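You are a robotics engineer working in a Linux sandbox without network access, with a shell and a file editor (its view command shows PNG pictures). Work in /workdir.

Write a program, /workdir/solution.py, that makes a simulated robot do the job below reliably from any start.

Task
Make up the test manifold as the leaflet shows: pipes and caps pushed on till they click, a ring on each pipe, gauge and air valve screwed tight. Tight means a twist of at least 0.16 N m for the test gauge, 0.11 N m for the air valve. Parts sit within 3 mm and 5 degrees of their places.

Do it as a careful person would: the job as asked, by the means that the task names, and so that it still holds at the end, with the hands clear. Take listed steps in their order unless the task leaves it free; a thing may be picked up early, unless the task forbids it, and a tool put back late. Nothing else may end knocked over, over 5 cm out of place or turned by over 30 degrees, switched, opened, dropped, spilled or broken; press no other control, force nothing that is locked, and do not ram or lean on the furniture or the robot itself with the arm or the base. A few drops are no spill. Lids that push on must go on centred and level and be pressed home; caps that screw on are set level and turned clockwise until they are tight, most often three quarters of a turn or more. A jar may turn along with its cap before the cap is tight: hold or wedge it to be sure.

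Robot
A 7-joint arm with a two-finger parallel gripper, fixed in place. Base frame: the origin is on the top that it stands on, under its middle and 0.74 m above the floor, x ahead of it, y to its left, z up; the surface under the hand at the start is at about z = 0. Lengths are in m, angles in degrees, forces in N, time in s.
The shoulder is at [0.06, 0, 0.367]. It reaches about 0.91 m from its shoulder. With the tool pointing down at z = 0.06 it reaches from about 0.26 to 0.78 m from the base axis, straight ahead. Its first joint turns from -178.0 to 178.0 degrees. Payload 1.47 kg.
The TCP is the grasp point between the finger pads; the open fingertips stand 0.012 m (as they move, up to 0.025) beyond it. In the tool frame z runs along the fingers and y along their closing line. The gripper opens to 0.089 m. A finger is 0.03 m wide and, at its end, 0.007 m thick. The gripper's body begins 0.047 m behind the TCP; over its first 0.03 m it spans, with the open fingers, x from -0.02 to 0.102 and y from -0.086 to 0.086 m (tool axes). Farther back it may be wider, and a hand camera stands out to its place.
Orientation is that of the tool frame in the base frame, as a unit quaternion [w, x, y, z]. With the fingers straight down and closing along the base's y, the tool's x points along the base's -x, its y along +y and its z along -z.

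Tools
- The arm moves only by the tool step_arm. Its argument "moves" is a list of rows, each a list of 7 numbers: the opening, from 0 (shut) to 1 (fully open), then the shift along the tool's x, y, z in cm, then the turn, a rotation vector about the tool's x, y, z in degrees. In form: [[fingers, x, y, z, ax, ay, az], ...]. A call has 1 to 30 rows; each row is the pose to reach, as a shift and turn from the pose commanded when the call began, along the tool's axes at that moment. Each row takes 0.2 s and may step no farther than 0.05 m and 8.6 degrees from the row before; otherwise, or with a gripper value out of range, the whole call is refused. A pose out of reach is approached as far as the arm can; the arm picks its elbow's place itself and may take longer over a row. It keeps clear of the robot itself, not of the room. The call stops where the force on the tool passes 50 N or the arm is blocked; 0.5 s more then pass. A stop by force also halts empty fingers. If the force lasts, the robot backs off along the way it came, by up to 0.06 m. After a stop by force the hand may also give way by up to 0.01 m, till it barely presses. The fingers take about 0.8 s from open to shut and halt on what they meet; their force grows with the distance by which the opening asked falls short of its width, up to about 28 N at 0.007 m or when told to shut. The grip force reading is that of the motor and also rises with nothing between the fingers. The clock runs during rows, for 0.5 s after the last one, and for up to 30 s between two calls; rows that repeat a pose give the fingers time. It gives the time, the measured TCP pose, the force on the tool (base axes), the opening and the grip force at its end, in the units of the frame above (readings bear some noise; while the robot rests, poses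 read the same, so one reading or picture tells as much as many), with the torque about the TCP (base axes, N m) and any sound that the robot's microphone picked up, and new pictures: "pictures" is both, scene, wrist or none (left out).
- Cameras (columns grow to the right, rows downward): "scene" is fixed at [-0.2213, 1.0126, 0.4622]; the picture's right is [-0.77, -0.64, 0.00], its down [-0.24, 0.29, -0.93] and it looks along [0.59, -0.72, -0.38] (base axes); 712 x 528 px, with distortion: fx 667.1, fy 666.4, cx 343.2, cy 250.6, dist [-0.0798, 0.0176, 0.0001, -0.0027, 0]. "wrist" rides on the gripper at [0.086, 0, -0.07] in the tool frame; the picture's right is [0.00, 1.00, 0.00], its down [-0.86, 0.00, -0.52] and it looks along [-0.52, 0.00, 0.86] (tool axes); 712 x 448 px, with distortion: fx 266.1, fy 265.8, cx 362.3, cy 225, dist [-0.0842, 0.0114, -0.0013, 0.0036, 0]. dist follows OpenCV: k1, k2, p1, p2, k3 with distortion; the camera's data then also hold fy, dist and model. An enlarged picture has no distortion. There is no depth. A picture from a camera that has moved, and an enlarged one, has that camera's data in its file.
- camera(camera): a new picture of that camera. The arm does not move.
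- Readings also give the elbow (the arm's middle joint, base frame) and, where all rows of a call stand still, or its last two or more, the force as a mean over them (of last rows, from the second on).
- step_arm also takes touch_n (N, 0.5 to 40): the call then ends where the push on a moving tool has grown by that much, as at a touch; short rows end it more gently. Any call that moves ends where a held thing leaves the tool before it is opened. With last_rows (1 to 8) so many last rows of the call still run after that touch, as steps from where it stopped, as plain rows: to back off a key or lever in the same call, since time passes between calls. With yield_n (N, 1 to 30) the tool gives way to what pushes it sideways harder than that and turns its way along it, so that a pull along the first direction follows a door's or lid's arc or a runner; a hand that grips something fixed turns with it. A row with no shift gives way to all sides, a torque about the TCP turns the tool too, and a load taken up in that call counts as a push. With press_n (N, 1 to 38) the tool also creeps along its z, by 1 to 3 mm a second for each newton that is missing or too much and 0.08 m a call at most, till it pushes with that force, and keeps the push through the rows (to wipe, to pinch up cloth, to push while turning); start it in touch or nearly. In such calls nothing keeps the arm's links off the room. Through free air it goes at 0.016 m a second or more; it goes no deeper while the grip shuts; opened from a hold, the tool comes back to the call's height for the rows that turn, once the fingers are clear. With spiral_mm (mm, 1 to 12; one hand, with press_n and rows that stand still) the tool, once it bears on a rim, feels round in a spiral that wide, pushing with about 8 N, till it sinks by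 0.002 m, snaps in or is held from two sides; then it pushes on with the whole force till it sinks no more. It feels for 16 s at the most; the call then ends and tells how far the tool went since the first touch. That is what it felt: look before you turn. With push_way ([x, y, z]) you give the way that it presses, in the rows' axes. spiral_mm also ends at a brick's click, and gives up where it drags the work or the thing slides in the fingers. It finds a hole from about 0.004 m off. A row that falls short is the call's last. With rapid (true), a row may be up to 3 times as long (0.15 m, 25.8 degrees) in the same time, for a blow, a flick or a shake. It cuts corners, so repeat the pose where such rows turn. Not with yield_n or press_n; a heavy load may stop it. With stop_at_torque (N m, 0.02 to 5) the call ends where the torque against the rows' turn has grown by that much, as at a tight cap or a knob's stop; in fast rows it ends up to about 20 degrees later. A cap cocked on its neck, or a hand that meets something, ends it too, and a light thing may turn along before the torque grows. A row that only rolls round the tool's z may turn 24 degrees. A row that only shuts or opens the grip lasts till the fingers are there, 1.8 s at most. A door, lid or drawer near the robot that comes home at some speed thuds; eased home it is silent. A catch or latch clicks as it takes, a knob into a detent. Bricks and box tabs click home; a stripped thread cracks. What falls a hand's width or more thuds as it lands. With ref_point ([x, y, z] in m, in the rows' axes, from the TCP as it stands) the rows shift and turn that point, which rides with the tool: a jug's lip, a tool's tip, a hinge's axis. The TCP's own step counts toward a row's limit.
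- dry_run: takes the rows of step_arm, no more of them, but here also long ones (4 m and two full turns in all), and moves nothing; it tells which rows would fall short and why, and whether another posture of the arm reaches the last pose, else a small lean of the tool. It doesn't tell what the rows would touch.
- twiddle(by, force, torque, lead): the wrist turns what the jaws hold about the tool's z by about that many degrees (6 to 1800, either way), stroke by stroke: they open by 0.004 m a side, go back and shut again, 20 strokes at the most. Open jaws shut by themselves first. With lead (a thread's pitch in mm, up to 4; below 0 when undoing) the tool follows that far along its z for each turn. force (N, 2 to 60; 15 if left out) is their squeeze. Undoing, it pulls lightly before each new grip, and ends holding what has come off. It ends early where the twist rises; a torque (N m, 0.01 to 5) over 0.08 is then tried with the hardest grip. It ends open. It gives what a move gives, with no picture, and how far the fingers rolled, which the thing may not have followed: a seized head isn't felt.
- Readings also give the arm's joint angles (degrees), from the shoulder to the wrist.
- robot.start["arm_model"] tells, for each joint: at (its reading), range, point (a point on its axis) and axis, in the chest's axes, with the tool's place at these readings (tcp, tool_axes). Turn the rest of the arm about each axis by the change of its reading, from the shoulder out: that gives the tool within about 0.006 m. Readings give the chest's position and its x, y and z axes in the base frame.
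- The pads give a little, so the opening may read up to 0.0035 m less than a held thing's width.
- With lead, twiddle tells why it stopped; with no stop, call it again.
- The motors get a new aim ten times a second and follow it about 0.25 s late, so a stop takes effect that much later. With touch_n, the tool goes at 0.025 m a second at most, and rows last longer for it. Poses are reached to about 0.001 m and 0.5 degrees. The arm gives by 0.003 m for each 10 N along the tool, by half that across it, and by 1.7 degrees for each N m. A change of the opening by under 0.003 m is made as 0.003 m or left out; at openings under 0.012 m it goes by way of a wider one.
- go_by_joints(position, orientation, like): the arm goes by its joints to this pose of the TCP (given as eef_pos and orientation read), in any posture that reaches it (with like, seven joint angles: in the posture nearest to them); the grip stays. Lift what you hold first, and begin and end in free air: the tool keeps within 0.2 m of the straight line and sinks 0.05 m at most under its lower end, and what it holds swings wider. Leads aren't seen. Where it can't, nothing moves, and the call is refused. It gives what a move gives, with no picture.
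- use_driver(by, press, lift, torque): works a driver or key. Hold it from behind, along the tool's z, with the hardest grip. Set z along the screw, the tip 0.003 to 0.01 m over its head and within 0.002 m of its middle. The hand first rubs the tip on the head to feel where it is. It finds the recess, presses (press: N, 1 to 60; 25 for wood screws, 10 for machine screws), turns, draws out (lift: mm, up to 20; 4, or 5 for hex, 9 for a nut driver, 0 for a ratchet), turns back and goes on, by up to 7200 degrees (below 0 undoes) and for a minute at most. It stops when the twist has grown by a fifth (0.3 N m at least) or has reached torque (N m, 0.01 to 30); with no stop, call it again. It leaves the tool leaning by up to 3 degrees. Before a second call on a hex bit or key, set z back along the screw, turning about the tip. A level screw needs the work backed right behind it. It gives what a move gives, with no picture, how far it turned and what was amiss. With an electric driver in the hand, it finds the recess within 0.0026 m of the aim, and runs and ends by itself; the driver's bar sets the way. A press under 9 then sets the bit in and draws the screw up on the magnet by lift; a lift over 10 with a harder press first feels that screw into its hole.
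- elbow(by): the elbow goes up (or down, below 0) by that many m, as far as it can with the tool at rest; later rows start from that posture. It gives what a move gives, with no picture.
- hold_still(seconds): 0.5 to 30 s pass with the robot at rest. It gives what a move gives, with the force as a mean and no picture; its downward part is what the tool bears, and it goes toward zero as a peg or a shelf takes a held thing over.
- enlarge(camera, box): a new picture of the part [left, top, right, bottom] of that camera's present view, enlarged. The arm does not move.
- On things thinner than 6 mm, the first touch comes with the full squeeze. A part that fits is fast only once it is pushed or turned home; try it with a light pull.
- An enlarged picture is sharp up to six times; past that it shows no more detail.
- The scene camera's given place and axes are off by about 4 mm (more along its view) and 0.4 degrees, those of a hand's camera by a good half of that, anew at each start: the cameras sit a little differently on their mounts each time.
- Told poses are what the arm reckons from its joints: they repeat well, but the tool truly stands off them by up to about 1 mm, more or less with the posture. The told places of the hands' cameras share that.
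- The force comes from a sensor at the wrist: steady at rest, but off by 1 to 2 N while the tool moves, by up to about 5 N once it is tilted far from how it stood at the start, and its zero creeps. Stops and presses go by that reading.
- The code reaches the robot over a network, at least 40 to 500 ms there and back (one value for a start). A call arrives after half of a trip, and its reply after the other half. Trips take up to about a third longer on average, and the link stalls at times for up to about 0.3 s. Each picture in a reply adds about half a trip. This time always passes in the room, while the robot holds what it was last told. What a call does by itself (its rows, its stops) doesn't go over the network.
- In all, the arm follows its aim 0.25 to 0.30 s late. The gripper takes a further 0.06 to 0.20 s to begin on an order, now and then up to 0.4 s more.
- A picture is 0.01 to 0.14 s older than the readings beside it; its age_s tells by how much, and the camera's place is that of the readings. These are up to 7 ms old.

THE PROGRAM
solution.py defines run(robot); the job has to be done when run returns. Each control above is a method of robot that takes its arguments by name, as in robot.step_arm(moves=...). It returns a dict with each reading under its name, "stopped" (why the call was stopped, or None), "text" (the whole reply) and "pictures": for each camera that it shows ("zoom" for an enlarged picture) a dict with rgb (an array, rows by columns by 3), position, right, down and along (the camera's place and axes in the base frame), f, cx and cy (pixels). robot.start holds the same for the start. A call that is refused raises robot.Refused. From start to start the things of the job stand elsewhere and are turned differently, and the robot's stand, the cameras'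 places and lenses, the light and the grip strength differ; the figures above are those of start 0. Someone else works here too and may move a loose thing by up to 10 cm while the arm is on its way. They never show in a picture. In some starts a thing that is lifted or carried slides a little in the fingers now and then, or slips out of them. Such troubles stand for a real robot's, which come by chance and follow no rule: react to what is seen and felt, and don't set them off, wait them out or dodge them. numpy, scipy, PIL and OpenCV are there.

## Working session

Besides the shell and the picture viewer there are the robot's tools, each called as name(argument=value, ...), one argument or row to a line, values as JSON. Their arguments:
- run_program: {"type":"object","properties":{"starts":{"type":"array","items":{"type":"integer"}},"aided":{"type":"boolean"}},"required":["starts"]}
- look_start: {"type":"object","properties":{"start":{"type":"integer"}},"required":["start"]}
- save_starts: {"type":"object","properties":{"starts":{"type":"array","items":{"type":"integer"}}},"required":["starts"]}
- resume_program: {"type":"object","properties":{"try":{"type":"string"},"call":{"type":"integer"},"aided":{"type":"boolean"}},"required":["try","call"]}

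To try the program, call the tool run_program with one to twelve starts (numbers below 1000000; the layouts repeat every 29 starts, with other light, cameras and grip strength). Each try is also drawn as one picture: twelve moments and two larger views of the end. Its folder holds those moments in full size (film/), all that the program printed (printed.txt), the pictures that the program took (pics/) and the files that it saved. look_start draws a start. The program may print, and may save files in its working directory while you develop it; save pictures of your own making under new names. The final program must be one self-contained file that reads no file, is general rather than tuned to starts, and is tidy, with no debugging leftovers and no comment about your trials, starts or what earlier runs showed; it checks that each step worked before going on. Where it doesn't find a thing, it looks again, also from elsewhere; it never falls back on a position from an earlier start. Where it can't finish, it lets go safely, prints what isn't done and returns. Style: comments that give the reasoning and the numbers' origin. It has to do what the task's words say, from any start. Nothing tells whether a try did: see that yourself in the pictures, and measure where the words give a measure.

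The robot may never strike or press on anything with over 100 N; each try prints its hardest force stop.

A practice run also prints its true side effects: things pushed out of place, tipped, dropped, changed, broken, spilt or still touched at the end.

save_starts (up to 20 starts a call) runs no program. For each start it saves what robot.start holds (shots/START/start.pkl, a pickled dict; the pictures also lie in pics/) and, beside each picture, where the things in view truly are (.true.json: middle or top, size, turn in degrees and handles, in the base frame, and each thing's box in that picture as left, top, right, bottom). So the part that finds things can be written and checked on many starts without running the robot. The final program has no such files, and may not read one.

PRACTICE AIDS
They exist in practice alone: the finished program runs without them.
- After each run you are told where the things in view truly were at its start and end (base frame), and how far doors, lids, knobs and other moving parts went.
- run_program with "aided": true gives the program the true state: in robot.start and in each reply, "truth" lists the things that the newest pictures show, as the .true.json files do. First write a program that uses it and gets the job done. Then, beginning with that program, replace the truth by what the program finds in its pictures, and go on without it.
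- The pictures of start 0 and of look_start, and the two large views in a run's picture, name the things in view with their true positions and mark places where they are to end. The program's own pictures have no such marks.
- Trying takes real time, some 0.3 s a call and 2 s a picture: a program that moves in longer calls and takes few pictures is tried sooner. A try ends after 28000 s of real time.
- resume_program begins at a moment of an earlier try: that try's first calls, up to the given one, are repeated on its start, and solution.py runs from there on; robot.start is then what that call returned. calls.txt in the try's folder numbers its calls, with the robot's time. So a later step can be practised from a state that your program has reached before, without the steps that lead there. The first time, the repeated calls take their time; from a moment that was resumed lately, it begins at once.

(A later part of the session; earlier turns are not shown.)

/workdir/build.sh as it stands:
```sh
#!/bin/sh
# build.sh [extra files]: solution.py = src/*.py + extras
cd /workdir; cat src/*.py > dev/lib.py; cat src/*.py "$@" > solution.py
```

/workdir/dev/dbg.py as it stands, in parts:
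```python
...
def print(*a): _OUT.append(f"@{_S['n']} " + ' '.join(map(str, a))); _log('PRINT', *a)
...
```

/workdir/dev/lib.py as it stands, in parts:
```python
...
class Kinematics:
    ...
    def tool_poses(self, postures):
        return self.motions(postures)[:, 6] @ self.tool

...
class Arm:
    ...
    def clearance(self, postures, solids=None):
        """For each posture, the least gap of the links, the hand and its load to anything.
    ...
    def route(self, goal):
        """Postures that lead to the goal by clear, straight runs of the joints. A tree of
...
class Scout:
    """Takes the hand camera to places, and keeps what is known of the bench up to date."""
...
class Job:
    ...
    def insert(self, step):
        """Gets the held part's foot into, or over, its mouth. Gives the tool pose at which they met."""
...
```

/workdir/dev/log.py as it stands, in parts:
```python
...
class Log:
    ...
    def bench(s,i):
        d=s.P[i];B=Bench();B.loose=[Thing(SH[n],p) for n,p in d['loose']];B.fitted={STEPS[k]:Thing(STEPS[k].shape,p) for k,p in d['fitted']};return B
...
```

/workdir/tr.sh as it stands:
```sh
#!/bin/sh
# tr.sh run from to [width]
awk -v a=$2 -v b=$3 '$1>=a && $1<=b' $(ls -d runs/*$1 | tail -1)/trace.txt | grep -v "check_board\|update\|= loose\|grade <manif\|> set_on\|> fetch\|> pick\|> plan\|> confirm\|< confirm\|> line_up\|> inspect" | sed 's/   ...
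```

View /workdir/runs/033_start119/film.png

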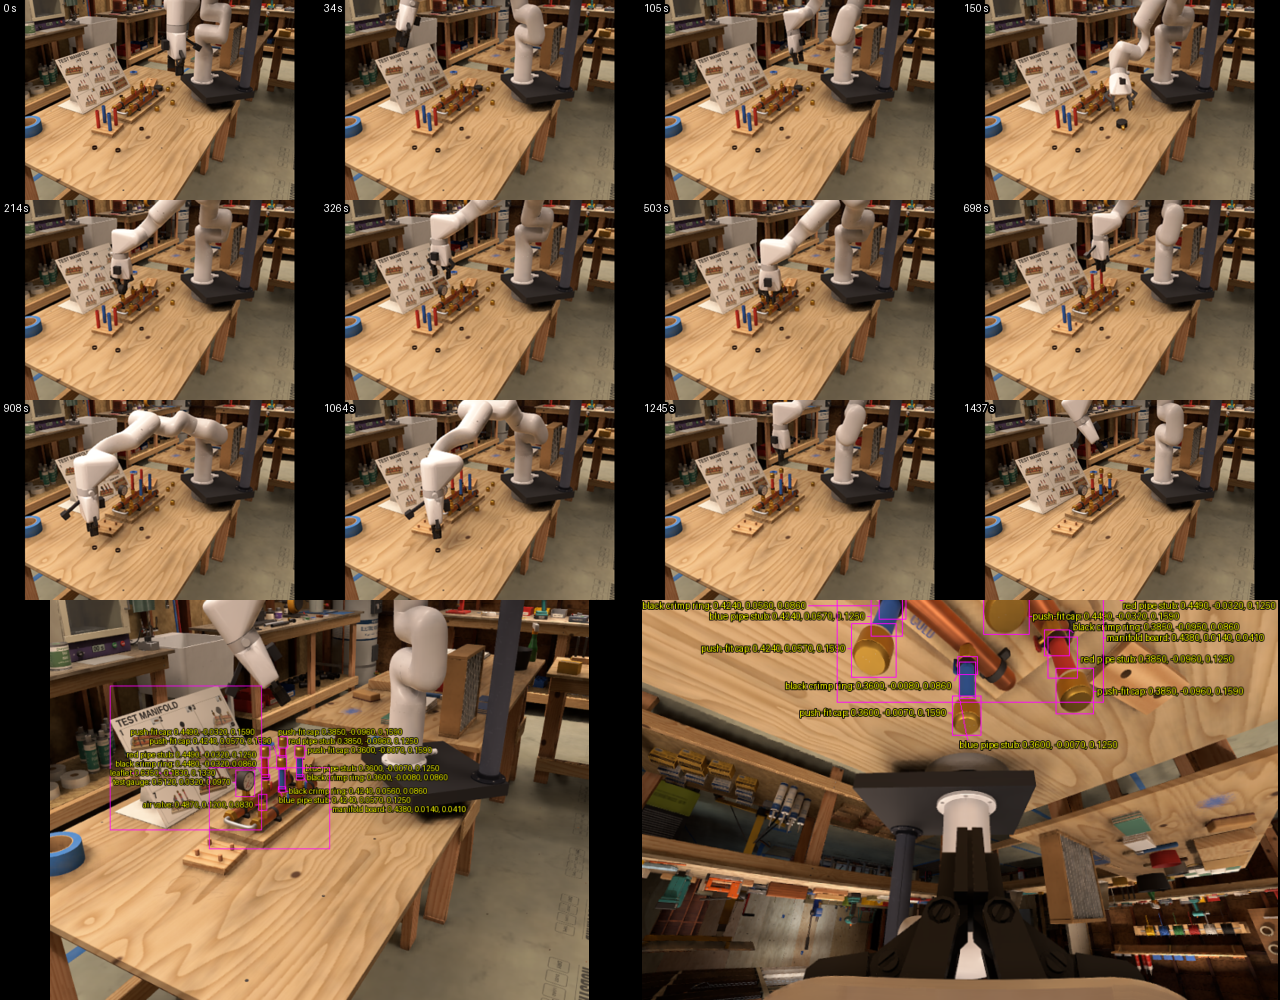

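```bash
cd /workdir && sed -n 175,200p runs/033_start119/calls.txt | tr '\n' ';'; echo; cat dev/dbg.py; ./build.sh dev/dbg.py
```

```text
175 396.3 s go_by_joints;176 398.1 s go_by_joints;177 399.6 s go_by_joints;178 400.7 s step_arm;179 400.9 s enlarge;180 402.2 s step_arm;181 403.3 s step_arm;182 408.3 s step_arm;183 409.8 s step_arm;184 411.3 s step_arm;185 412.8 s step_arm;186 414.1 s step_arm;187 415.1 s step_arm;188 416.5 s step_arm;189 417.9 s step_arm;190 419.4 s step_arm;191 421.6 s go_by_joints;192 424.2 s step_arm;193 426.9 s go_by_joints;194 428.1 s step_arm;195 428.2 s enlarge;196 430.4 s go_by_joints;197 431.4 s step_arm;198 431.7 s enlarge;199 435.2 s go_by_joints;200 436.3 s step_arm;


# ======== DEV ONLY
import pickle as _pk, time as _tm, traceback as _tb, builtins as _bi
np.set_printoptions(suppress=True, linewidth=200)
_T = []; _P = []; _S = dict(depth=0, n=0, t=0, job=None, truth=None, quiet=0); _OUT = []
def _log(*a): _T.append(f"{_S['n']:4d} {_S['t']:6.1f} " + ' ' * _S['depth'] + ' '.join(map(str, a)))
def print(*a): _OUT.append(f"@{_S['n']} " + ' '.join(map(str, a))); _log('PRINT', *a)
def _mm(v): return (np.asarray(v) * 1000).round(1)
def _d(x):
    if isinstance(x, Thing): return f"<{x.shape.name} {_mm(x.pose[:3,3])} tilt{angle_between(x.pose[:3,2],Z):.1f} yaw{heading(x.pose[:3,0]):.1f}>"
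    if isinstance(x, Step): return f"[{x.shape.name} {x.place}]"
    if isinstance(x, Shape): return x.name
    if isinstance(x, np.ndarray) and x.shape == (4, 4): return f"P{_mm(x[:3,3])}z{x[:3,2].round(2)}x{heading(x[:3,0]):.0f}"
    if isinstance(x, np.ndarray) and x.shape == (3,): return str(_mm(x))
    if isinstance(x, Grip): return f"G{x.width*1000:.0f}"
    if isinstance(x, tuple): return '(' + ' '.join(map(_d, x)) + ')'
    if isinstance(x, (float, np.floating)): return f"{x:.3f}"
    if isinstance(x, (int, bool, np.bool_)) or x is None: return str(x)
    return type(x).__name__
def _wrap(cls, name):
    f = getattr(cls, name)
    def g(self, *a, **k):
        _log('>', name, *map(_d, a)); _S['depth'] += 1; t = _tm.process_time(); q = name in ('update',); _S['quiet'] += q
        try: r = f(self, *a, **k)
        except Setback as e: _log('!', name, e); raise
        finally: _S['depth'] -= 1; _S['quiet'] -= q
        dt = _tm.process_time() - t
        if (r is not None and not isinstance(r, Picture)) or dt > 5: _log('<', name, _d(r), f'cpu{dt:.0f}')
        if name == 'update': _log('= loose', ' '.join(f"{t.shape.name[:4]}{(centre_of(t)[:2]*1000).round().astype(int)}" for t in self.loose))
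        return r
    setattr(cls, name, g)
for _c, _skip in ((Job, ('clicked', 'let_go', 'rise', 'come_over', 'feel_down', 'roll', 'downward')), (Scout, ('obstacles', 'locate', 'revisit', 'close_up'))):
    for _n, _f in list(vars(_c).items()):
        if callable(_f) and not isinstance(_f, staticmethod) and not _n.startswith('_') and _n not in _skip: _wrap(_c, _n)
_wrap(Bench, 'update'); _wrap(Planner, 'plan')
_TN={'test gauge':GAUGE,'air valve':VALVE,'black crimp ring':RING,'push-fit cap':CAP,'red pipe stub':RED_PIPE,'blue pipe stub':BLUE_PIPE,'manifold board':MANIFOLD}
_si = Scout.sight_in
def _sight(self, step, held):
    r = _si(self, step, held); prior = Thing(step.shape, self.arm.pose @ held)
    for t in _S['truth'] or []:
        if _TN.get(t['name']) is step.shape and np.linalg.norm(centre_of(prior) - t['centre']) < .03:
            _log('INHAND', step.shape.name, 'true-prior', _mm(t['centre'] - centre_of(prior)), 'true-fit', _mm(t['centre'] - apply(r[0], step.shape.middle)), 'tilt', t['tilt'], 'fit %.0f' % angle_between(r[0][:3, 2], Z), 'pic', len(_P) - 1)
    return r
Scout.sight_in = _sight
_bg = best_graded
def best_graded(things, *a):
    r = _bg(things, *a)
    if not _S['quiet'] and _tb.extract_stack()[-2].name != 'settle': _log('grade', _d(r[1]), f'{r[0]:.2f}')
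    return r
_sh = Eye.shoot
def _shoot(self, pts):
    p = _sh(self, pts); j = _S['job']; b = j.bench
    _P.append(dict(n=_S['n'], told=p.told, f=p.f, centre=p.centre, error=self.error, wood=self.wood, tool=self.arm.pose, width=self.arm.width, posture=self.arm.posture,
                   png=cv2.imencode('.png', p.rgb)[1], loose=[(t.shape.name, t.pose) for t in b.loose], truth=_S['truth'],
                   fitted=[(STEPS.index(s), t.pose) for s, t in b.fitted.items()], grip=j.grip and tuple(j.grip)))
    return p
Eye.shoot = _shoot
_ji = Job.__init__
def _jinit(self, r): _ji(self, r); _S['job'] = self
Job.__init__ = _jinit
class _Robot:
    def __init__(s, r): s._r = r; s.start = r.start; s.Refused = r.Refused
    def __getattr__(s, name):
        f = getattr(s._r, name)
        def g(**k):
            try: r = f(**k)
            except s.Refused as e: _log('REFUSED', name, str(e)[:150]); raise
            _S['n'] += 1; _S['t'] = r.get('time') or _S['t']; _S['truth'] = r.get('truth')
            if name == 'enlarge': _log('. pic', len(_P), k['box'])
            else:
                o = {a: b for a, b in k.items() if a not in ('moves', 'position', 'orientation', 'like', 'push_way')}
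                m = f"{len(k['moves'])}r {np.round(k['moves'][-1],2)[[0,3,6]]}" if 'moves' in k else f"J{np.round(r['joint angles']).astype(int)}" + (' OTHERPOSTURE' if np.abs(np.array(r['joint angles']) - k['like']).max() > 15 else '')
                _log('.', m, o or '', _mm(r['eef_pos']), 'F', np.round(r.get('mean force', r['contact_force']), 1), 'Tz', r['wrist_torque'][2], 'w', _mm(r['grip_width']),
                     'STOP ' + r['stopped'].split('; the commanded')[0].replace('the force on the tool changed by as much as was asked','touch')[:110] if r['stopped'] else '', 'HEARD ' + str(r['heard']) if r.get('heard') else '',
                     'SHORT' if 'out of reach' in r['text'] else '')
            return r
        return g
_run = run
def run(robot):
    t0 = _tm.time()
    try: _run(_Robot(robot))
    except Exception: print(_tb.format_exc()[-900:])
    finally:
        open('trace.txt', 'w').write('\n'.join(_T)); _pk.dump(_P, open('log.pkl', 'wb'))
        _bi.print('\n'.join(_OUT)[-1500:]); _bi.print(f"calls {_S['n']} pics {len(_P)} robot {_S['t']:.0f}s cpu {_tm.process_time():.0f}s real {_tm.time()-t0:.0f}s")
```

run_program(
  starts=[119],
  aided=true,
)

```text
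start 119: the program ran to its end; ended at 1433 s after 711 calls; force stops 0; side effects: none; picture: runs/034_start119/film.png
truly, at the start (base frame, m): black crimp ring middle [0.467, 0.247, 0.004], turned -1.0 degrees; black crimp ring middle [0.593, 0.379, 0.004], turned -62.0 degrees; black crimp ring middle [0.5, -0.128, 0.004], turned -31.0 degrees; black crimp ring middle [0.682, 0.337, 0.004], turned 109.0 degrees; blue pipe stub middle [0.606, 0.246, 0.061], turned -129.0 degrees; blue pipe stub middle [0.622, 0.169, 0.061], turned -129.0 degrees; red pipe stub middle [0.575, 0.207, 0.061], turned -129.0 degrees; red pipe stub middle [0.653, 0.208, 0.061], turned -129.0 degrees; push-fit cap middle [0.35, 0.094, 0.014], turned -2.0 degrees; push-fit cap middle [0.25, 0.051, 0.014], turned -2.0 degrees; push-fit cap middle [0.16, -0.201, 0.014], turned -134.0 degrees; push-fit cap middle [0.216, -0.13, 0.014], turned 47.0 degrees; test gauge middle [0.256, -0.176, 0.012], turned 134.0 degrees; air valve middle [0.408, -0.172, 0.009], turned -39.0 degrees; manifold board middle [0.438, 0.014, 0.041], turned -135.0 degrees; peg block middle [0.614, 0.208, 0.017], turned -129.0 degrees
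truly, at the end (base frame, m): black crimp ring middle [0.385, -0.094, 0.086], turned -17.0 degrees; black crimp ring middle [0.361, -0.007, 0.086], turned -148.0 degrees; black crimp ring middle [0.448, -0.031, 0.086], turned -64.0 degrees; black crimp ring middle [0.424, 0.057, 0.086], turned 87.0 degrees; blue pipe stub middle [0.424, 0.057, 0.125], turned 60.0 degrees; blue pipe stub middle [0.36, -0.006, 0.125], turned 60.0 degrees; red pipe stub middle [0.449, -0.031, 0.125], turned 43.0 degrees; red pipe stub middle [0.385, -0.095, 0.125], turned 44.0 degrees; push-fit cap middle [0.385, -0.095, 0.159], turned -137.0 degrees; push-fit cap middle [0.449, -0.031, 0.159], turned -137.0 degrees; push-fit cap middle [0.36, -0.006, 0.159], turned -165.0 degrees; push-fit cap middle [0.424, 0.057, 0.159], turned -45.0 degrees; test gauge middle [0.512, 0.032, 0.097], turned -135.0 degrees; air valve middle [0.488, 0.121, 0.083], turned 111.0 degrees; manifold board middle [0.438, 0.015, 0.041], turned -135.0 degrees; leaflet middle [0.635, -0.183, 0.133], turned -135.0 degrees
@711 The manifold is made up.
calls 711 pics 107 robot 1432s cpu 129s real 1352s
```

```bash
cd /workdir && ./tr.sh 034_start119 176 200 220; cat > solution.py <<'EOF'
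def run(robot):
    print(robot.start["text"][:1200])
    robot.camera(camera="scene")
    robot.camera(camera="wrist")
EOF
```

```text
176 . 2r [ 0.14 0. -0. ] [467.4 114.4 124.7] F [-0.5 0.1 0.4] Tz -0.09 w 20.8 
176 > sink [air valve (-110, -40)] P[467.5 114.2 100.2]z[ 0.69 0.18 -0.71]x-165
177 . 23r [ 0.14 2.47 -0. ] {'touch_n': 4} [467.8 114.6 93.2] F [-0.1 0.1 1.1] Tz -0.08 w 20.8 STOP  22: touch 
177 < sink 0.007
178 . 4r [ 0.14 0.12 10.57] [467.1 120.2 93. ] F [-0.4 1.8 4.7] Tz -0.06 w 20.8 
178 > holds_fast
179 . 4r [ 0.14 -0.11 -0. ] [467.2 120.2 93.1] F [ 0.5 0.9 -1.2] Tz -0.05 w 20.8 
180 . 4r [ 0.14 -0.11 -0. ] [467.2 120.2 93.1] F [-0.4 0.6 -5.8] Tz -0.06 w 20.8 
181 . 3r [ 0.14 0.14 -0. ] [467.2 120.2 93.1] F [-2.2 0.1 -0.7] Tz -0.07 w 20.8 
181 < holds_fast True
181 < start_thread True
181 < insert P[467.2 120.2 100.2]z[ 0.71 -0. -0.71]x180
182 . 2r [0.14 0.01 0.11] [467.1 120.2 93.1] F [-1. 0.1 0.6] Tz -0.07 w 20.8 
183 . 2r [ 0.37 0. -0. ] [467.2 120.2 93. ] F [-0.3 0. 1. ] Tz -0.07 w 32.8 
184 . 4r [ 0.37 -1.77 -0. ] [466.8 119.4 117.8] F [-0.1 0. 0.7] Tz -0.06 w 32.8 
185 . 4r [ 0.37 -1.98 -0. ] [467. 120. 146.1] F [0.4 0.2 0.8] Tz -0.09 w 32.8 
185 > secure [air valve (-110, -40)]
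185 > look [488.3 119.2 88. ] 0.070 0.220 45 -164.452
186 . J[ 87 15 -55 166 25 -34 -168] [467.3 119.6 196.1] F [-0.4 0. 0.5] Tz -0.06 w 32.8 
187 . J[ 48 24 -25 120 10 34 -83] [539.2 206.1 155.8] F [-0.2 -0.6 -0.1] Tz 0.0 w 32.8 
188 . J[ 15 34 0 76 0 102 0] [532.7 131. 290. ] F [1.4 0.3 0.5] Tz 0.0 w 32.8 
189 . J[15 37 0 81 0 94 0] [532.7 130.9 229.9] F [ 1.5 -0.1 0.3] Tz -0.03 w 32.8 
190 . 2r [ 0.37 -0. -0. ] [532.7 131.1 230.1] F [1.7 0.1 0.7] Tz -0.01 w 32.8 
191 . pic 26 [257, 55, 469, 188]
192 . pic 27 [241, 0, 596, 223]
192 grade <air valve [488.5 118.9 62.2] tilt0.0 yaw-90.5> 0.83
192 < inspect <air valve [-110. -39.9 62.2] tilt0.0 yaw44.6>
192 > screw [air valve (-110, -40)]
193 . 2r [ 0.36 0. -0. ] [532.7 131.1 230. ] F [1.7 0.1 0.8] Tz -0.02 w 32.8 
194 . J[-29 16 44 133 -18 37 -60] [488.3 119.4 162.5] F [ 0.5 -0.5 0.2] Tz 0.0 w 32.8 
195 . 2r [ 0.36 -0. 0. ] [488.5 119.5 162.4] F [ 0.5 -0.5 0.1] Tz -0.01 w 32.8 
196 . pic 28 [292, 173, 435, 263]
196 grade <air valve [488.6 119.2 62.2] tilt0.0 yaw-90.7> 0.65
197 . 2r [ 0.36 -0. 0.22] [488.5 119.4 162.4] F [ 0.4 -0.5 0.1] Tz -0.01 w 32.8 
198 . 4r [ 0.36 6. -0. ] {'touch_n': 5} [488.6 119.4 101.7] F [ 0.2 -0.1 0.1] Tz 0.0 w 32.8 
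199 . 3r [ 0.36 0. -0. ] [488.6 119.5 101.9] F [ 0.1 -0.2 0.1] Tz 0.0 w 32.8 
200 . 2r [ 0.11 0. -0. ] [488.6 119.4 101.9] F [ 0.1 -0.2 0.2] Tz 0.0 w 17.9 
```

resume_program(
  try="033_start119",
  call=191,
)

```text
start 119: the program ran to its end; ended at 422 s after 2 calls; force stops 1, the hardest at 57 N; side effects: none; picture: runs/035_start119/film.png
truly, at the start (base frame, m): black crimp ring middle [0.467, 0.247, 0.004], turned -1.0 degrees; black crimp ring middle [0.593, 0.379, 0.004], turned -62.0 degrees; black crimp ring middle [0.5, -0.128, 0.004], turned -31.0 degrees; black crimp ring middle [0.682, 0.337, 0.004], turned 109.0 degrees; blue pipe stub middle [0.606, 0.246, 0.061], turned -129.0 degrees; blue pipe stub middle [0.622, 0.169, 0.061], turned -129.0 degrees; red pipe stub middle [0.575, 0.207, 0.061], turned -129.0 degrees; red pipe stub middle [0.653, 0.208, 0.061], turned -129.0 degrees; push-fit cap middle [0.35, 0.094, 0.014], turned -2.0 degrees; push-fit cap middle [0.25, 0.051, 0.014], turned -2.0 degrees; push-fit cap middle [0.16, -0.201, 0.014], turned -134.0 degrees; push-fit cap middle [0.216, -0.13, 0.014], turned 47.0 degrees; test gauge middle [0.256, -0.176, 0.012], turned 134.0 degrees; air valve middle [0.408, -0.172, 0.009], turned -39.0 degrees; manifold board middle [0.438, 0.014, 0.041], turned -135.0 degrees; peg block middle [0.614, 0.208, 0.017], turned -129.0 degrees
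truly, at the end (base frame, m): black crimp ring middle [0.467, 0.247, 0.004], turned -1.0 degrees; black crimp ring middle [0.593, 0.379, 0.004], turned -62.0 degrees; black crimp ring middle [0.5, -0.128, 0.004], turned -31.0 degrees; black crimp ring middle [0.682, 0.337, 0.004], turned 109.0 degrees; blue pipe stub middle [0.606, 0.246, 0.061], turned -129.0 degrees; blue pipe stub middle [0.622, 0.169, 0.061], turned -129.0 degrees; red pipe stub middle [0.575, 0.207, 0.061], turned -129.0 degrees; red pipe stub middle [0.653, 0.208, 0.061], turned -129.0 degrees; push-fit cap middle [0.35, 0.094, 0.014], turned -2.0 degrees; push-fit cap middle [0.25, 0.051, 0.014], turned -2.0 degrees; push-fit cap middle [0.16, -0.201, 0.014], turned -134.0 degrees; push-fit cap middle [0.216, -0.13, 0.014], turned 47.0 degrees; test gauge middle [0.512, 0.032, 0.097], turned -135.0 degrees; air valve middle [0.487, 0.121, 0.087], turned 59.0 degrees; manifold board middle [0.438, 0.014, 0.041], turned -135.0 degrees; peg block middle [0.614, 0.208, 0.017], turned -129.0 degrees
time: 421.6
eef_pos: [0.4323, 0.199, 0.0263]
orientation: [0.051, 0.604, 0.786, -0.12]
contact_force: [0.4, -0.4, 3.3]
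wrist_torque: [0.05, 0.06, -0.02]
grip_width: 0.0331
grasp_force: 0.0
joint angles: [78.4, 47.4, -42.7, 124.5, 37.9, 37.3, -96.5]
elbow: [0.1431, 0.23, 0.5369]
chest position: [0.0001, 0.0001, 0.367]
chest axes: [[1.0, 0.0, 0.0], [0.0, 1.0, 0.0], [0.0, 0.0, 1.0]]
stops so far: 1, the hardest at 57 N
stopped: the force on the tool passed its limit at 57 N (the readings are from after the stop); the commanded pose is now the measured one
```

resume_program(
  try="033_start119",
  call=190,
)

```text
start 119: the program ran to its end; ended at 420 s after 2 calls; force stops 0; side effects: none; picture: runs/036_start119/film.png
truly, at the start (base frame, m): black crimp ring middle [0.467, 0.247, 0.004], turned -1.0 degrees; black crimp ring middle [0.593, 0.379, 0.004], turned -62.0 degrees; black crimp ring middle [0.5, -0.128, 0.004], turned -31.0 degrees; black crimp ring middle [0.682, 0.337, 0.004], turned 109.0 degrees; blue pipe stub middle [0.606, 0.246, 0.061], turned -129.0 degrees; blue pipe stub middle [0.622, 0.169, 0.061], turned -129.0 degrees; red pipe stub middle [0.575, 0.207, 0.061], turned -129.0 degrees; red pipe stub middle [0.653, 0.208, 0.061], turned -129.0 degrees; push-fit cap middle [0.35, 0.094, 0.014], turned -2.0 degrees; push-fit cap middle [0.25, 0.051, 0.014], turned -2.0 degrees; push-fit cap middle [0.16, -0.201, 0.014], turned -134.0 degrees; push-fit cap middle [0.216, -0.13, 0.014], turned 47.0 degrees; test gauge middle [0.256, -0.176, 0.012], turned 134.0 degrees; air valve middle [0.408, -0.172, 0.009], turned -39.0 degrees; manifold board middle [0.438, 0.014, 0.041], turned -135.0 degrees; peg block middle [0.614, 0.208, 0.017], turned -129.0 degrees
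truly, at the end (base frame, m): black crimp ring middle [0.467, 0.247, 0.004], turned -1.0 degrees; black crimp ring middle [0.593, 0.379, 0.004], turned -62.0 degrees; black crimp ring middle [0.5, -0.128, 0.004], turned -31.0 degrees; black crimp ring middle [0.682, 0.337, 0.004], turned 109.0 degrees; blue pipe stub middle [0.606, 0.246, 0.061], turned -129.0 degrees; blue pipe stub middle [0.622, 0.169, 0.061], turned -129.0 degrees; red pipe stub middle [0.575, 0.207, 0.061], turned -129.0 degrees; red pipe stub middle [0.653, 0.208, 0.061], turned -129.0 degrees; push-fit cap middle [0.35, 0.094, 0.014], turned -2.0 degrees; push-fit cap middle [0.25, 0.051, 0.014], turned -2.0 degrees; push-fit cap middle [0.16, -0.201, 0.014], turned -134.0 degrees; push-fit cap middle [0.216, -0.13, 0.014], turned 47.0 degrees; test gauge middle [0.512, 0.032, 0.097], turned -135.0 degrees; air valve middle [0.487, 0.121, 0.087], turned 59.0 degrees; manifold board middle [0.438, 0.014, 0.041], turned -135.0 degrees; peg block middle [0.614, 0.208, 0.017], turned -129.0 degrees
time: 419.4
eef_pos: [0.4685, 0.1314, 0.1462]
orientation: [0.368, 0.237, 0.893, -0.1]
contact_force: [0.9, 0.1, 0.7]
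wrist_torque: [0.06, 0.21, -0.12]
grip_width: 0.0328
grasp_force: 0.0
joint angles: [113.7, 56.8, -62.6, 148.3, 63.4, 3.6, -149.0]
elbow: [-0.0009, 0.255, 0.5069]
joints allow a turn about the tool's z of: [10.0, -130.0]
chest position: [0.0001, 0.0001, 0.367]
chest axes: [[1.0, 0.0, 0.0], [0.0, 1.0, 0.0], [0.0, 0.0, 1.0]]
```

```bash
cd /workdir/dev && export OMP_NUM_THREADS=1 OPENBLAS_NUM_THREADS=1 && cat > ../tmp/f5.py <<'EOF'
import sys
sys.path.insert(0,'/workdir/dev')
from log import *
np.set_printoptions(suppress=True,linewidth=200,precision=1)
L=Log('034_start119');B=L.bench(26);A=L.arm
S=Scout.__new__(Scout);S.bench=B;S.explored=True;A.obstacles=S.obstacles;A.opening=A.width=0.033
A.posture=np.radians([113.7,56.8,-62.6,148.3,63.4,3.6,-149]);goal=L.P[26]['posture'];hit=np.radians([78.4,47.4,-42.7,124.5,37.9,37.3,-96.5])
print('hit at',A.kin.tool_poses(hit[None])[0,:3,3]*1000,A.clearance(hit[None])*1000)
R=[A.posture]+A.route(goal)
for a,b in zip(R,R[1:]):
    q=np.linspace(a,b,13)
    print(np.degrees(b),'fraction',(hit-a)/(b-a)*100)
    print('   z',A.kin.tool_poses(q)[:,2,3]*1000);print('   gap',A.clearance(q)*1000)
EOF
timeout 200 python ../tmp/f5.py; grep -h OTHERPOSTURE ../runs/03[12]*/trace.txt | wc -l; grep -h REFUSED ../runs/03[12]*/trace.txt | cut -c13- | sed 's/^ *//' | sort | uniq -c
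```

```text
hit at [432.7 198.1  26.4] [-3.6]
[ 15.3  34.1   0.2  75.3  -0.1 102.6  -0. ] fraction [35.9 41.3 31.7 32.6 40.2 34.1 35.2]
   z [146.5  91.9  50.8  24.7  13.9  17.4  33.5  60.2  95.4 137.3 184.4 235.7 290.2]
   gap [-30.7   0.6  17.3  -4.  -15.9 -13.7   1.   25.1  44.   44.   44.   44.   44. ]
[15.3 36.7  0.2 81.  -0.1 94.2  0. ] fraction [-2405837.8      506.4   876902.       860.7  -409696.2      781.4 -2065621.6]
   z [290.2 285.2 280.2 275.1 270.1 265.1 260.1 255.1 250.1 245.1 240.1 235.2 230.2]
   gap [44. 44. 44. 44. 44. 44. 44. 44. 44. 44. 44. 44. 44.]
33
     39 REFUSED go_by_joints it found no way there; nothing moved
```

```bash
cd /workdir; grep -n "clearance(" src/*.py dev/dry.py dev/mc.py dev/pl.py | cut -c1-200; cat src/80_scout.py
```

```text
src/30_world.py:66:def hand_clearance(solids, poses, opening):
src/40_arm.py:82:    def clearance(self, postures, solids=None):
src/40_arm.py:87:        gaps = [self.link_clearance(postures, solids), poses[:, 0, 3] + 0.2, 0.72 - poses[:, 2, 3],
src/40_arm.py:88:                *hand_clearance(solids, poses, max(self.opening, self.width))]
src/40_arm.py:94:    def link_clearance(self, postures, solids):
src/40_arm.py:113:            good &= self.link_clearance(postures, solids) > 5 * MM
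src/40_arm.py:124:        gap = np.minimum(self.link_clearance(first, STAND), hand_clearance(STAND, poses[0][None], self.opening)[0])
src/40_arm.py:158:        end_gaps, end_places = self.clearance(ends, solids), self.kin.tool_poses(ends)[:, :3, 3]
src/40_arm.py:165:            return (self.clearance(postures, solids) >= np.minimum(wanted, 20 * MM)).all()
src/70_plan.py:139:            gap, height = np.min([np.min(hand_clearance(solids, poses, opening), axis=1) for poses, opening in (
src/80_scout.py:37:            if found and self.arm.clearance(found[0][None])[0] > 0.025:
dev/dry.py:61:            P=A.kin.tool_poses(np.array([A.posture,goal]));J.notes.append(f"NOROUTE {traceback.extract_stack()[-4].name} {(P[:,:3,3]*1000).round().tolist()} gaps {(A.clearance(np.array([
dev/pl.py:12:    print(a,'cost %.2f'%pk.cost,ld is not None,(pk.tool[:3,3]*1000).round(),pk.tool[:3,2].round(2),round(heading(pk.tool[:3,0])),np.degrees(q).round(),round(c,2),'gaps',(A.clearance(np.ar
dev/pl.py:13:    print('  straight',(A.clearance(np.linspace(A.posture,q,12))*1000).round())
# ---------------------------------------------------------------- looking round

class Scout:
    """Takes the hand camera to places, and keeps what is known of the bench up to date."""

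    def __init__(self, robot):
        self.bench = Bench()
        self.arm = Arm(robot, self.obstacles)
        self.eye = Eye(robot, self.arm)
        self.explored = False
        self.sweeps = 0

    def obstacles(self):
        """What has not been looked at counts as taken: the bench up to the leaflet's height,
        its back until the leaflet is found, and the room beyond its ends, where other work stands."""
        solids = self.bench.solids()
        if not self.explored:
            solids.append(block((-1500, 1500), (-1500, 1500), (0, 275)))
        for board in self.bench.all(MANIFOLD):
            solids += placed(board.pose, [block(xs, (-1500, 1500), (0, 400)) for xs in ((-1500, -700), (700, 1500))])
            if not self.bench.all(LEAFLET):
                solids += placed(board.pose, [block((-700, 700), (170, 1500), (0, 275))])
        return solids

    def look(self, point, radius, distance, slant=10, azimuth=None, unhidden=False):
        """A picture of the surroundings of a point, from as near to the given direction as
        the arm can get. With `unhidden`, nothing but what stands at the point may be in the way."""
        inward = heading(self.arm.kin.shoulder - point)      # the wrist is at ease facing the column
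        wanted = leaning(inward if azimuth is None else azimuth, slant)[:, 2]
        others = [solid for solid in self.bench.solids() if flat_distance(solid.pose[:3, 3], point) > 0.03]
        ways = itertools.product(inward + np.arange(-180, 180, 30), (-35, -20, -5, 10, 25, 35, 45, 55))
        for way in sorted(ways, key=lambda w: angle_between(wanted, leaning(*w)[:, 2]) + abs(w[0] - inward) / 12):
            pose = self.eye.stance(point, *way, distance)
            if unhidden and crossings(others, point + circle(12 * MM, 0, 8), (pose @ self.eye.mount)[:3, 3]).any():
                continue
            found = self.arm.posture_for([pose])
            if found and self.arm.clearance(found[0][None])[0] > 0.025:
                self.arm.travel(pose, found[0])
                return self.eye.shoot(point + circle(radius, 0, 12))
        if unhidden:
            return self.look(point, radius, distance, slant, azimuth)
        raise Setback("a place cannot be looked at")

    def sees_board(self, point, radius, distance):
        """Tells whether a look at this place has found the board, or measured it anew."""
        before = self.bench.all(MANIFOLD)
        with contextlib.suppress(Setback):
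            self.bench.update([self.look(point, radius, distance)], [[MANIFOLD]])
        return any(all(board is not old for old in before) for board in self.bench.all(MANIFOLD))

    def find_board(self):
        """A look at where the board was. Then wide looks from high up, the nearest first."""
        foot = self.arm.kin.shoulder * (1, 1, 0)
        here = heading(self.arm.pose[:3, 3] - foot)
        looks = [(board.pose[:3, 3], 0.25, 0.45) for board in self.bench.all(MANIFOLD)]
        looks += [(foot + 0.5 * bearing(azimuth), radius, 0.56) for radius in (0.5, 0.3)
                  for azimuth in sorted(range(-60, 61, 30), key=lambda azimuth: abs(azimuth - here))]
        if not any(self.sees_board(*look) for look in looks):
            raise Setback("the manifold is not in sight")

    def circle_round(self, point, radius, distance, slant):
        """Pictures of a place from the board's four sides, as far as the arm gets there."""
        pictures, along = [], heading(self.bench.board[:3, 0])
        for side in range(0, 360, 90):
            with contextlib.suppress(Setback):
                pictures.append(self.look(point, radius, distance, slant, along + side))
        return pictures

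    def survey(self):
        """Pictures of all the bench within reach. Later sweeps are closer and from other sides."""
        sweep, self.sweeps = self.sweeps, self.sweeps + 1
        xs, ys, radius = (((-0.33, 0, 0.33), (-0.16, 0.16), 0.24) if not sweep else
                          (np.linspace(-0.44, 0.44, 5), (-0.24, 0, 0.24), 0.18))
        points = np.vstack([grid(xs[::(-1) ** row], [y], [0]) for row, y in enumerate(ys)])
        pictures = []
        for point in apply(self.bench.board, points):
            azimuth = heading(self.arm.kin.shoulder - point) + 120 * sweep
            with contextlib.suppress(Setback):
                pictures.append(self.look(point, radius, 2 * radius, 25 if sweep else 5, azimuth))
        if not pictures:
            raise Setback("the bench cannot be looked at")
        return pictures

    def explore(self):
        """Finds everything, and calibrates the camera's mount on the manifold seen from all sides."""
        self.arm.nudge(max(0, 0.36 - self.arm.pose[2, 3]) * Z)
        self.find_board()
        pictures = self.survey()
        bare = apply(self.bench.board, grid(np.linspace(-0.4, 0.4, 21), np.linspace(-0.2, 0.16, 10), [MM]))
        self.eye.wood = np.median(np.vstack([
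            sample(picture.tones, picture.project(bare)[None])[0][picture.shows(bare, self.bench.solids())]
            for picture in pictures]), axis=0)
        self.calibrate(pictures)
        self.bench.update(pictures, TIERS[1:3])
        self.explored = True
        self.calibrate(pictures + self.circle_round(apply(self.bench.board, 0.08 * Z), 0.12, 0.27, 35))
        self.bench.loose = self.bench.all(MANIFOLD, LEAFLET)
        self.bench.update(pictures, TIERS[1:])

    def calibrate(self, pictures):
        _, better = settle(self.bench.manifold, pictures, STAND)
        self.bench.replace(self.bench.manifold, refine(better, pictures, STAND, reach=4 * MM, calibrate=True))

    def look_round(self, point, shape):
        """Looks for a part round a place, as far as someone may have moved it or it may have rolled."""
        self.bench.update(self.circle_round(point * (1, 1, 0), 0.13, 0.31, 22), TIERS[2:], shape)

    def study(self, part, from_above):
        """Settles what a look from above leaves open, with looks from the sides if need be: how
        a cap lies, and how far a gauge that neither lies flat nor stands upright has rolled."""
        shape, pose = part
        pictures, solids, heart = [from_above], self.bench.solids(part), apply(pose, shape.heart)
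        if shape is CAP:
            if grade(part, pictures, solids) < 0.7:         # a wrong way of lying gets up to 0.6
                _, part = measure(part, pictures + self.circle_round(heart, 0.07, 0.24, 35), solids)
            return right_way_round(part, from_above, solids)
        if shape is GAUGE and np.abs(pose[2, 1:3]).max() < 0.99:
            pictures += self.circle_round(heart, 0.07, 0.24, 45)
            starts = [moved(part, turn(pose[:3, 1], angle, heart)) for angle in range(0, 360, 10)]
            _, part = best_graded([refine(start, pictures, solids, ANY_WAY) for start in starts], pictures, solids)
        return part

    def revisit(self, shape):
        """The known loose parts of this shape, one after the other, each freshly measured."""
        tried = []
        while fresh := [part for part in self.bench.all(shape)
                        if all(flat_distance(centre_of(part), place) > 25 * MM for place in tried)]:
            place = centre_of(fresh[0])
            tried.append(place)
            try:
                picture = self.look(place, 0.08, 0.25, 20, unhidden=True)
            except Setback:
                continue
            self.bench.update([picture], SMALL_THINGS)
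            there = [part for part in self.bench.all(shape) if flat_distance(centre_of(part), place) <= 25 * MM]
            for part in there:
                self.bench.replace(part, exact := self.study(part, picture))
                yield exact
            if not there and self.bench.lacks(shape):
                self.look_round(place, shape)

    def locate(self, shape):
        """Loose parts of this shape: the known ones, then those that a search of the whole bench adds."""
        yield from self.revisit(shape)
        if self.bench.lacks(shape) and self.sweeps < 5:
            self.bench.update(self.survey(), TIERS[1:], shape)
            yield from self.revisit(shape)

    def close_up(self, thing):
        """The sharpest picture of a thing from where the hand is."""
        margin = thing.shape.radius + 8 * MM
        return self.eye.shoot(centre_of(thing) + margin * np.vstack([np.eye(3), -np.eye(3)]))

    def confirm(self, thing):
        """A last look at a thing, from right above it, before the fingers go down."""
        pictures, solids = [self.close_up(thing)], self.bench.solids(thing)
        _, rough = settle(thing, pictures, solids)
        # A fit can lodge on the wrong side of a thin wall, so it is also tried from all round.
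        mark, better = best_graded([refine(moved(rough, shift(by)), pictures, solids, reach=MM)
                                    for by in flat_shifts(1.5 * MM, 3)], pictures, solids)
        if mark < STILL_THERE:
            raise Setback(f"the {thing.shape.name} is not where it was")
        return better

    def check_board(self, *in_front):
        """The board lies loose, so it is measured again after each push on it."""
        board = self.bench.manifold
        pictures = [self.eye.shoot(apply(board.pose, MANIFOLD.spots[:100]))]
        mark, better = settle(board, pictures, self.bench.solids(board) + solids_of(in_front))
        if mark > STILL_THERE:
            self.bench.replace(board, better)

    def sight_in(self, step, held):
        """Measures a held part and the mouth under it in one picture, so that the camera's
        errors cancel. Gives the part's pose and the mouth's middle."""
        part = Thing(step.shape, self.arm.pose @ held)
        seat = self.bench.board @ at(*step.place)
        host = (Thing(PORT, seat) if step.mouth == PORT_TOP else Thing(BARB, seat) if step.mouth == BARB_TOP
                else Thing(RED_PIPE, seat @ at(z=SHOULDER)))
        mouth, rim = apply(seat, step.mouth * MM * Z), circle(10 * MM, 0, 12)
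        picture = self.eye.shoot(np.vstack([mouth + 2 * rim - 20 * MM * Z, apply(part.pose, 2 * rim + 25 * MM * Z)]))
        # A picture tells nothing along its view. Heights are twice as sure as places
        # (four times in variance), so a shift across the view is shared out like that.
        axes = axes_from(self.arm.pose[:3, 1], (mouth - picture.pose[:3, 3]) * (1, 1, 4))
        part = in_fingers(part, picture, axes)
        if outline_match(part, [picture], []) < 0.5:
            raise Setback(f"the {step.shape.name} has shifted in the fingers")
        solids = solids_of([part])
        if picture.shows(mouth + rim, solids).mean() < 0.7:
            return part.pose, mouth
        seen = refine(host, [picture], solids, play(0, (3, 3, 0)), axes=axes)
        if outline_match(seen, [picture], solids) < 0.4:
            raise Setback("the manifold is not where it was")
        return part.pose, apply(seen.pose @ inverse(host.pose), mouth)

    def inspect(self, step):
        """Looks at a step's place from one side, and from others if it seems empty. Gives
        the part that stands there, in the board's frame, or None."""
        home = Thing(step.shape, at(*step.place, step.home))
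        heights = grid([0], [0], np.arange(step.mouth - step.home)) * MM
        middle = apply(self.bench.board, centre_of(home) + heights.mean(0))
        for side in (0, 100, -100):
            azimuth = heading(self.arm.kin.shoulder - middle) + side
            pictures = [self.look(middle, 0.07, 0.22, 45, azimuth, unhidden=True)]
            self.check_board()
            solids = self.bench.solids(step)
            seated = spun(moved(home, self.bench.board), range(0, max(step.shape.fold, 1), 12))
            raised = [search([thing], pictures, solids, heights)[0] for thing in seated]
            mark, part = best_graded([refine(thing, pictures, solids, play((0, 0, 10), (0.1, 0.1, 5)))
                                      for thing in seated + raised], pictures, solids)
            if mark > LIKELY:
                self.bench.fitted[step] = moved(part, inverse(self.bench.board))
                return self.bench.fitted[step]
        self.bench.fitted.pop(step, None)
        return None
```

```bash
cd /workdir && grep -h -B1 -A1 OTHERPOSTURE runs/032*/trace.txt | cut -c1-5,13-120 | sed 's/  */ /g; s/ F .*//' | head -70
```

```text
 29 . J[ 35 2 -2 152 -85 5 87] [363.8 259.1 157.5]
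 30 . J[ 4 0 -30 160 -115 -54 24] OTHERPOSTURE [312.3 123.2 250.6]
 31 . J[ -22 14 -9 165 -104 -50 1] [303.6 119. 190.1]
--
 720 . J[ -31 -4 60 110 -134 60 162] [646.2 200. 690.4]
 721 . J[ 47 0 -14 122 -15 85 155] OTHERPOSTURE [381.2 138.3 300.8]
 722 . J[ 46 1 -10 163 -19 45 170] OTHERPOSTURE [228.3 72.2 101.1]
 723 . 2r [ 0.41 0. -0. ] [228.8 72.3 101.4]
--
 20 > look [ 485.4 -237.5 -0. ] 0.240 0.480 5 150.821
 21 . J[-47 -1 18 107 0 71 0] OTHERPOSTURE [ 486.4 -236.5 398.2]
 22 . 2r [ 1. -0. 0.] [ 486.5 -238.2 398.2]
--
 510 > look [ 338.5 -200.6 13.5] 0.080 0.250 20
 511 . J[-17 0 -18 141 0 52 0] OTHERPOSTURE [ 344.2 -204.5 188.8]
 512 . 2r [ 0.36 -0. 0. ] [ 344. -204.5 189.2]
--
 17 > look [511.8 171.4 -0. ] 0.240 0.480 5 -159.207
 18 . J[ 1 -2 19 108 1 71 -1] OTHERPOSTURE [514.4 170.6 398.1]
 19 . 2r [ 1. -0. -0.] [513.4 172.1 398. ]
--
 418 . J[ 69 6 -3 142 0 32 141] [222.8 370.6 157.2]
 419 . J[ 68 5 -3 142 0 32 137] OTHERPOSTURE [228.7 366.4 157.9]
 419 ! insert the part slipped out of the fingers
--
 29 . J[ 40 5 0 149 -81 6 85] [350.9 304.6 157.2]
 30 . J[ 10 2 -25 158 -109 -53 26] OTHERPOSTURE [321. 168.7 251.1]
 31 . J[-10 15 -7 162 -97 -50 4] [315.8 166.4 190.2]
--
 278 > insert [red pipe (25, 40)]
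 279 . J[ 72 0 -30 129 0 51 162] OTHERPOSTURE [389.2 296.6 259.3]
 280 . J[ 82 8 -40 132 8 42 156] [388.8 297.2 199. ]
--
 497 > insert [ring (-20, -40)]
 498 . J[ 63 11 8 134 -6 36 -21] OTHERPOSTURE [209.2 415.1 164.6]
 498 ! insert the part slipped out of the fingers
--
 35 . J[ 55 -1 8 162 117 -55 -24] [325.3 44.1 251.2]
 36 . J[ 24 1 -22 154 82 5 -84] OTHERPOSTURE [449.4 -40.3 157.5]
 37 . J[ -50 3 -10 146 51 64 -148] [ 338.8 -183.1 190.2]
--
 17 > look [ 550.1 -100.7 -0. ] 0.240 0.480 5 168.372
 18 . J[-28 2 17 104 -1 71 1] OTHERPOSTURE [551.9 -99.8 398.1]
 19 . 2r [ 1. -0. 0.] [ 550.9 -100.8 397.6]
--
 419 > look [448.9 -32. 128.2] 0.070 0.220 45 75.284
 420 . J[-10 -2 -17 131 32 67 51] OTHERPOSTURE [445.1 -77.3 270. ]
 421 . 2r [0.36 0. 0. ] [445.4 -77.5 269.7]
--
 625 . J[ 58 -4 4 122 0 73 0] [242.5 349.6 308.3]
 626 . J[ 61 2 12 150 -60 34 -56] OTHERPOSTURE [236.1 343.7 161.4]
 627 . J[ 74 14 -4 146 -73 29 -41] [236.5 344.1 101.4]
--
 37 . J[ 55 -1 9 161 117 -55 -24] [325.9 44.5 250.7]
 38 . J[ 23 1 -21 154 83 5 -85] OTHERPOSTURE [449.4 -39.4 157.2]
 39 . J[ -55 3 -4 146 51 64 -148] [ 339.4 -181.9 190.5]
--
 538 . J[-22 -12 -41 157 63 -3 -82] [ 201.7 -396.1 221.7]
 539 . J[-47 0 -21 163 -15 45 -9] OTHERPOSTURE [ 97.5 -174.9 101.2]
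 540 . 2r [ 0.41 -0. -0. ] [ 97.8 -175.1 101.2]
```

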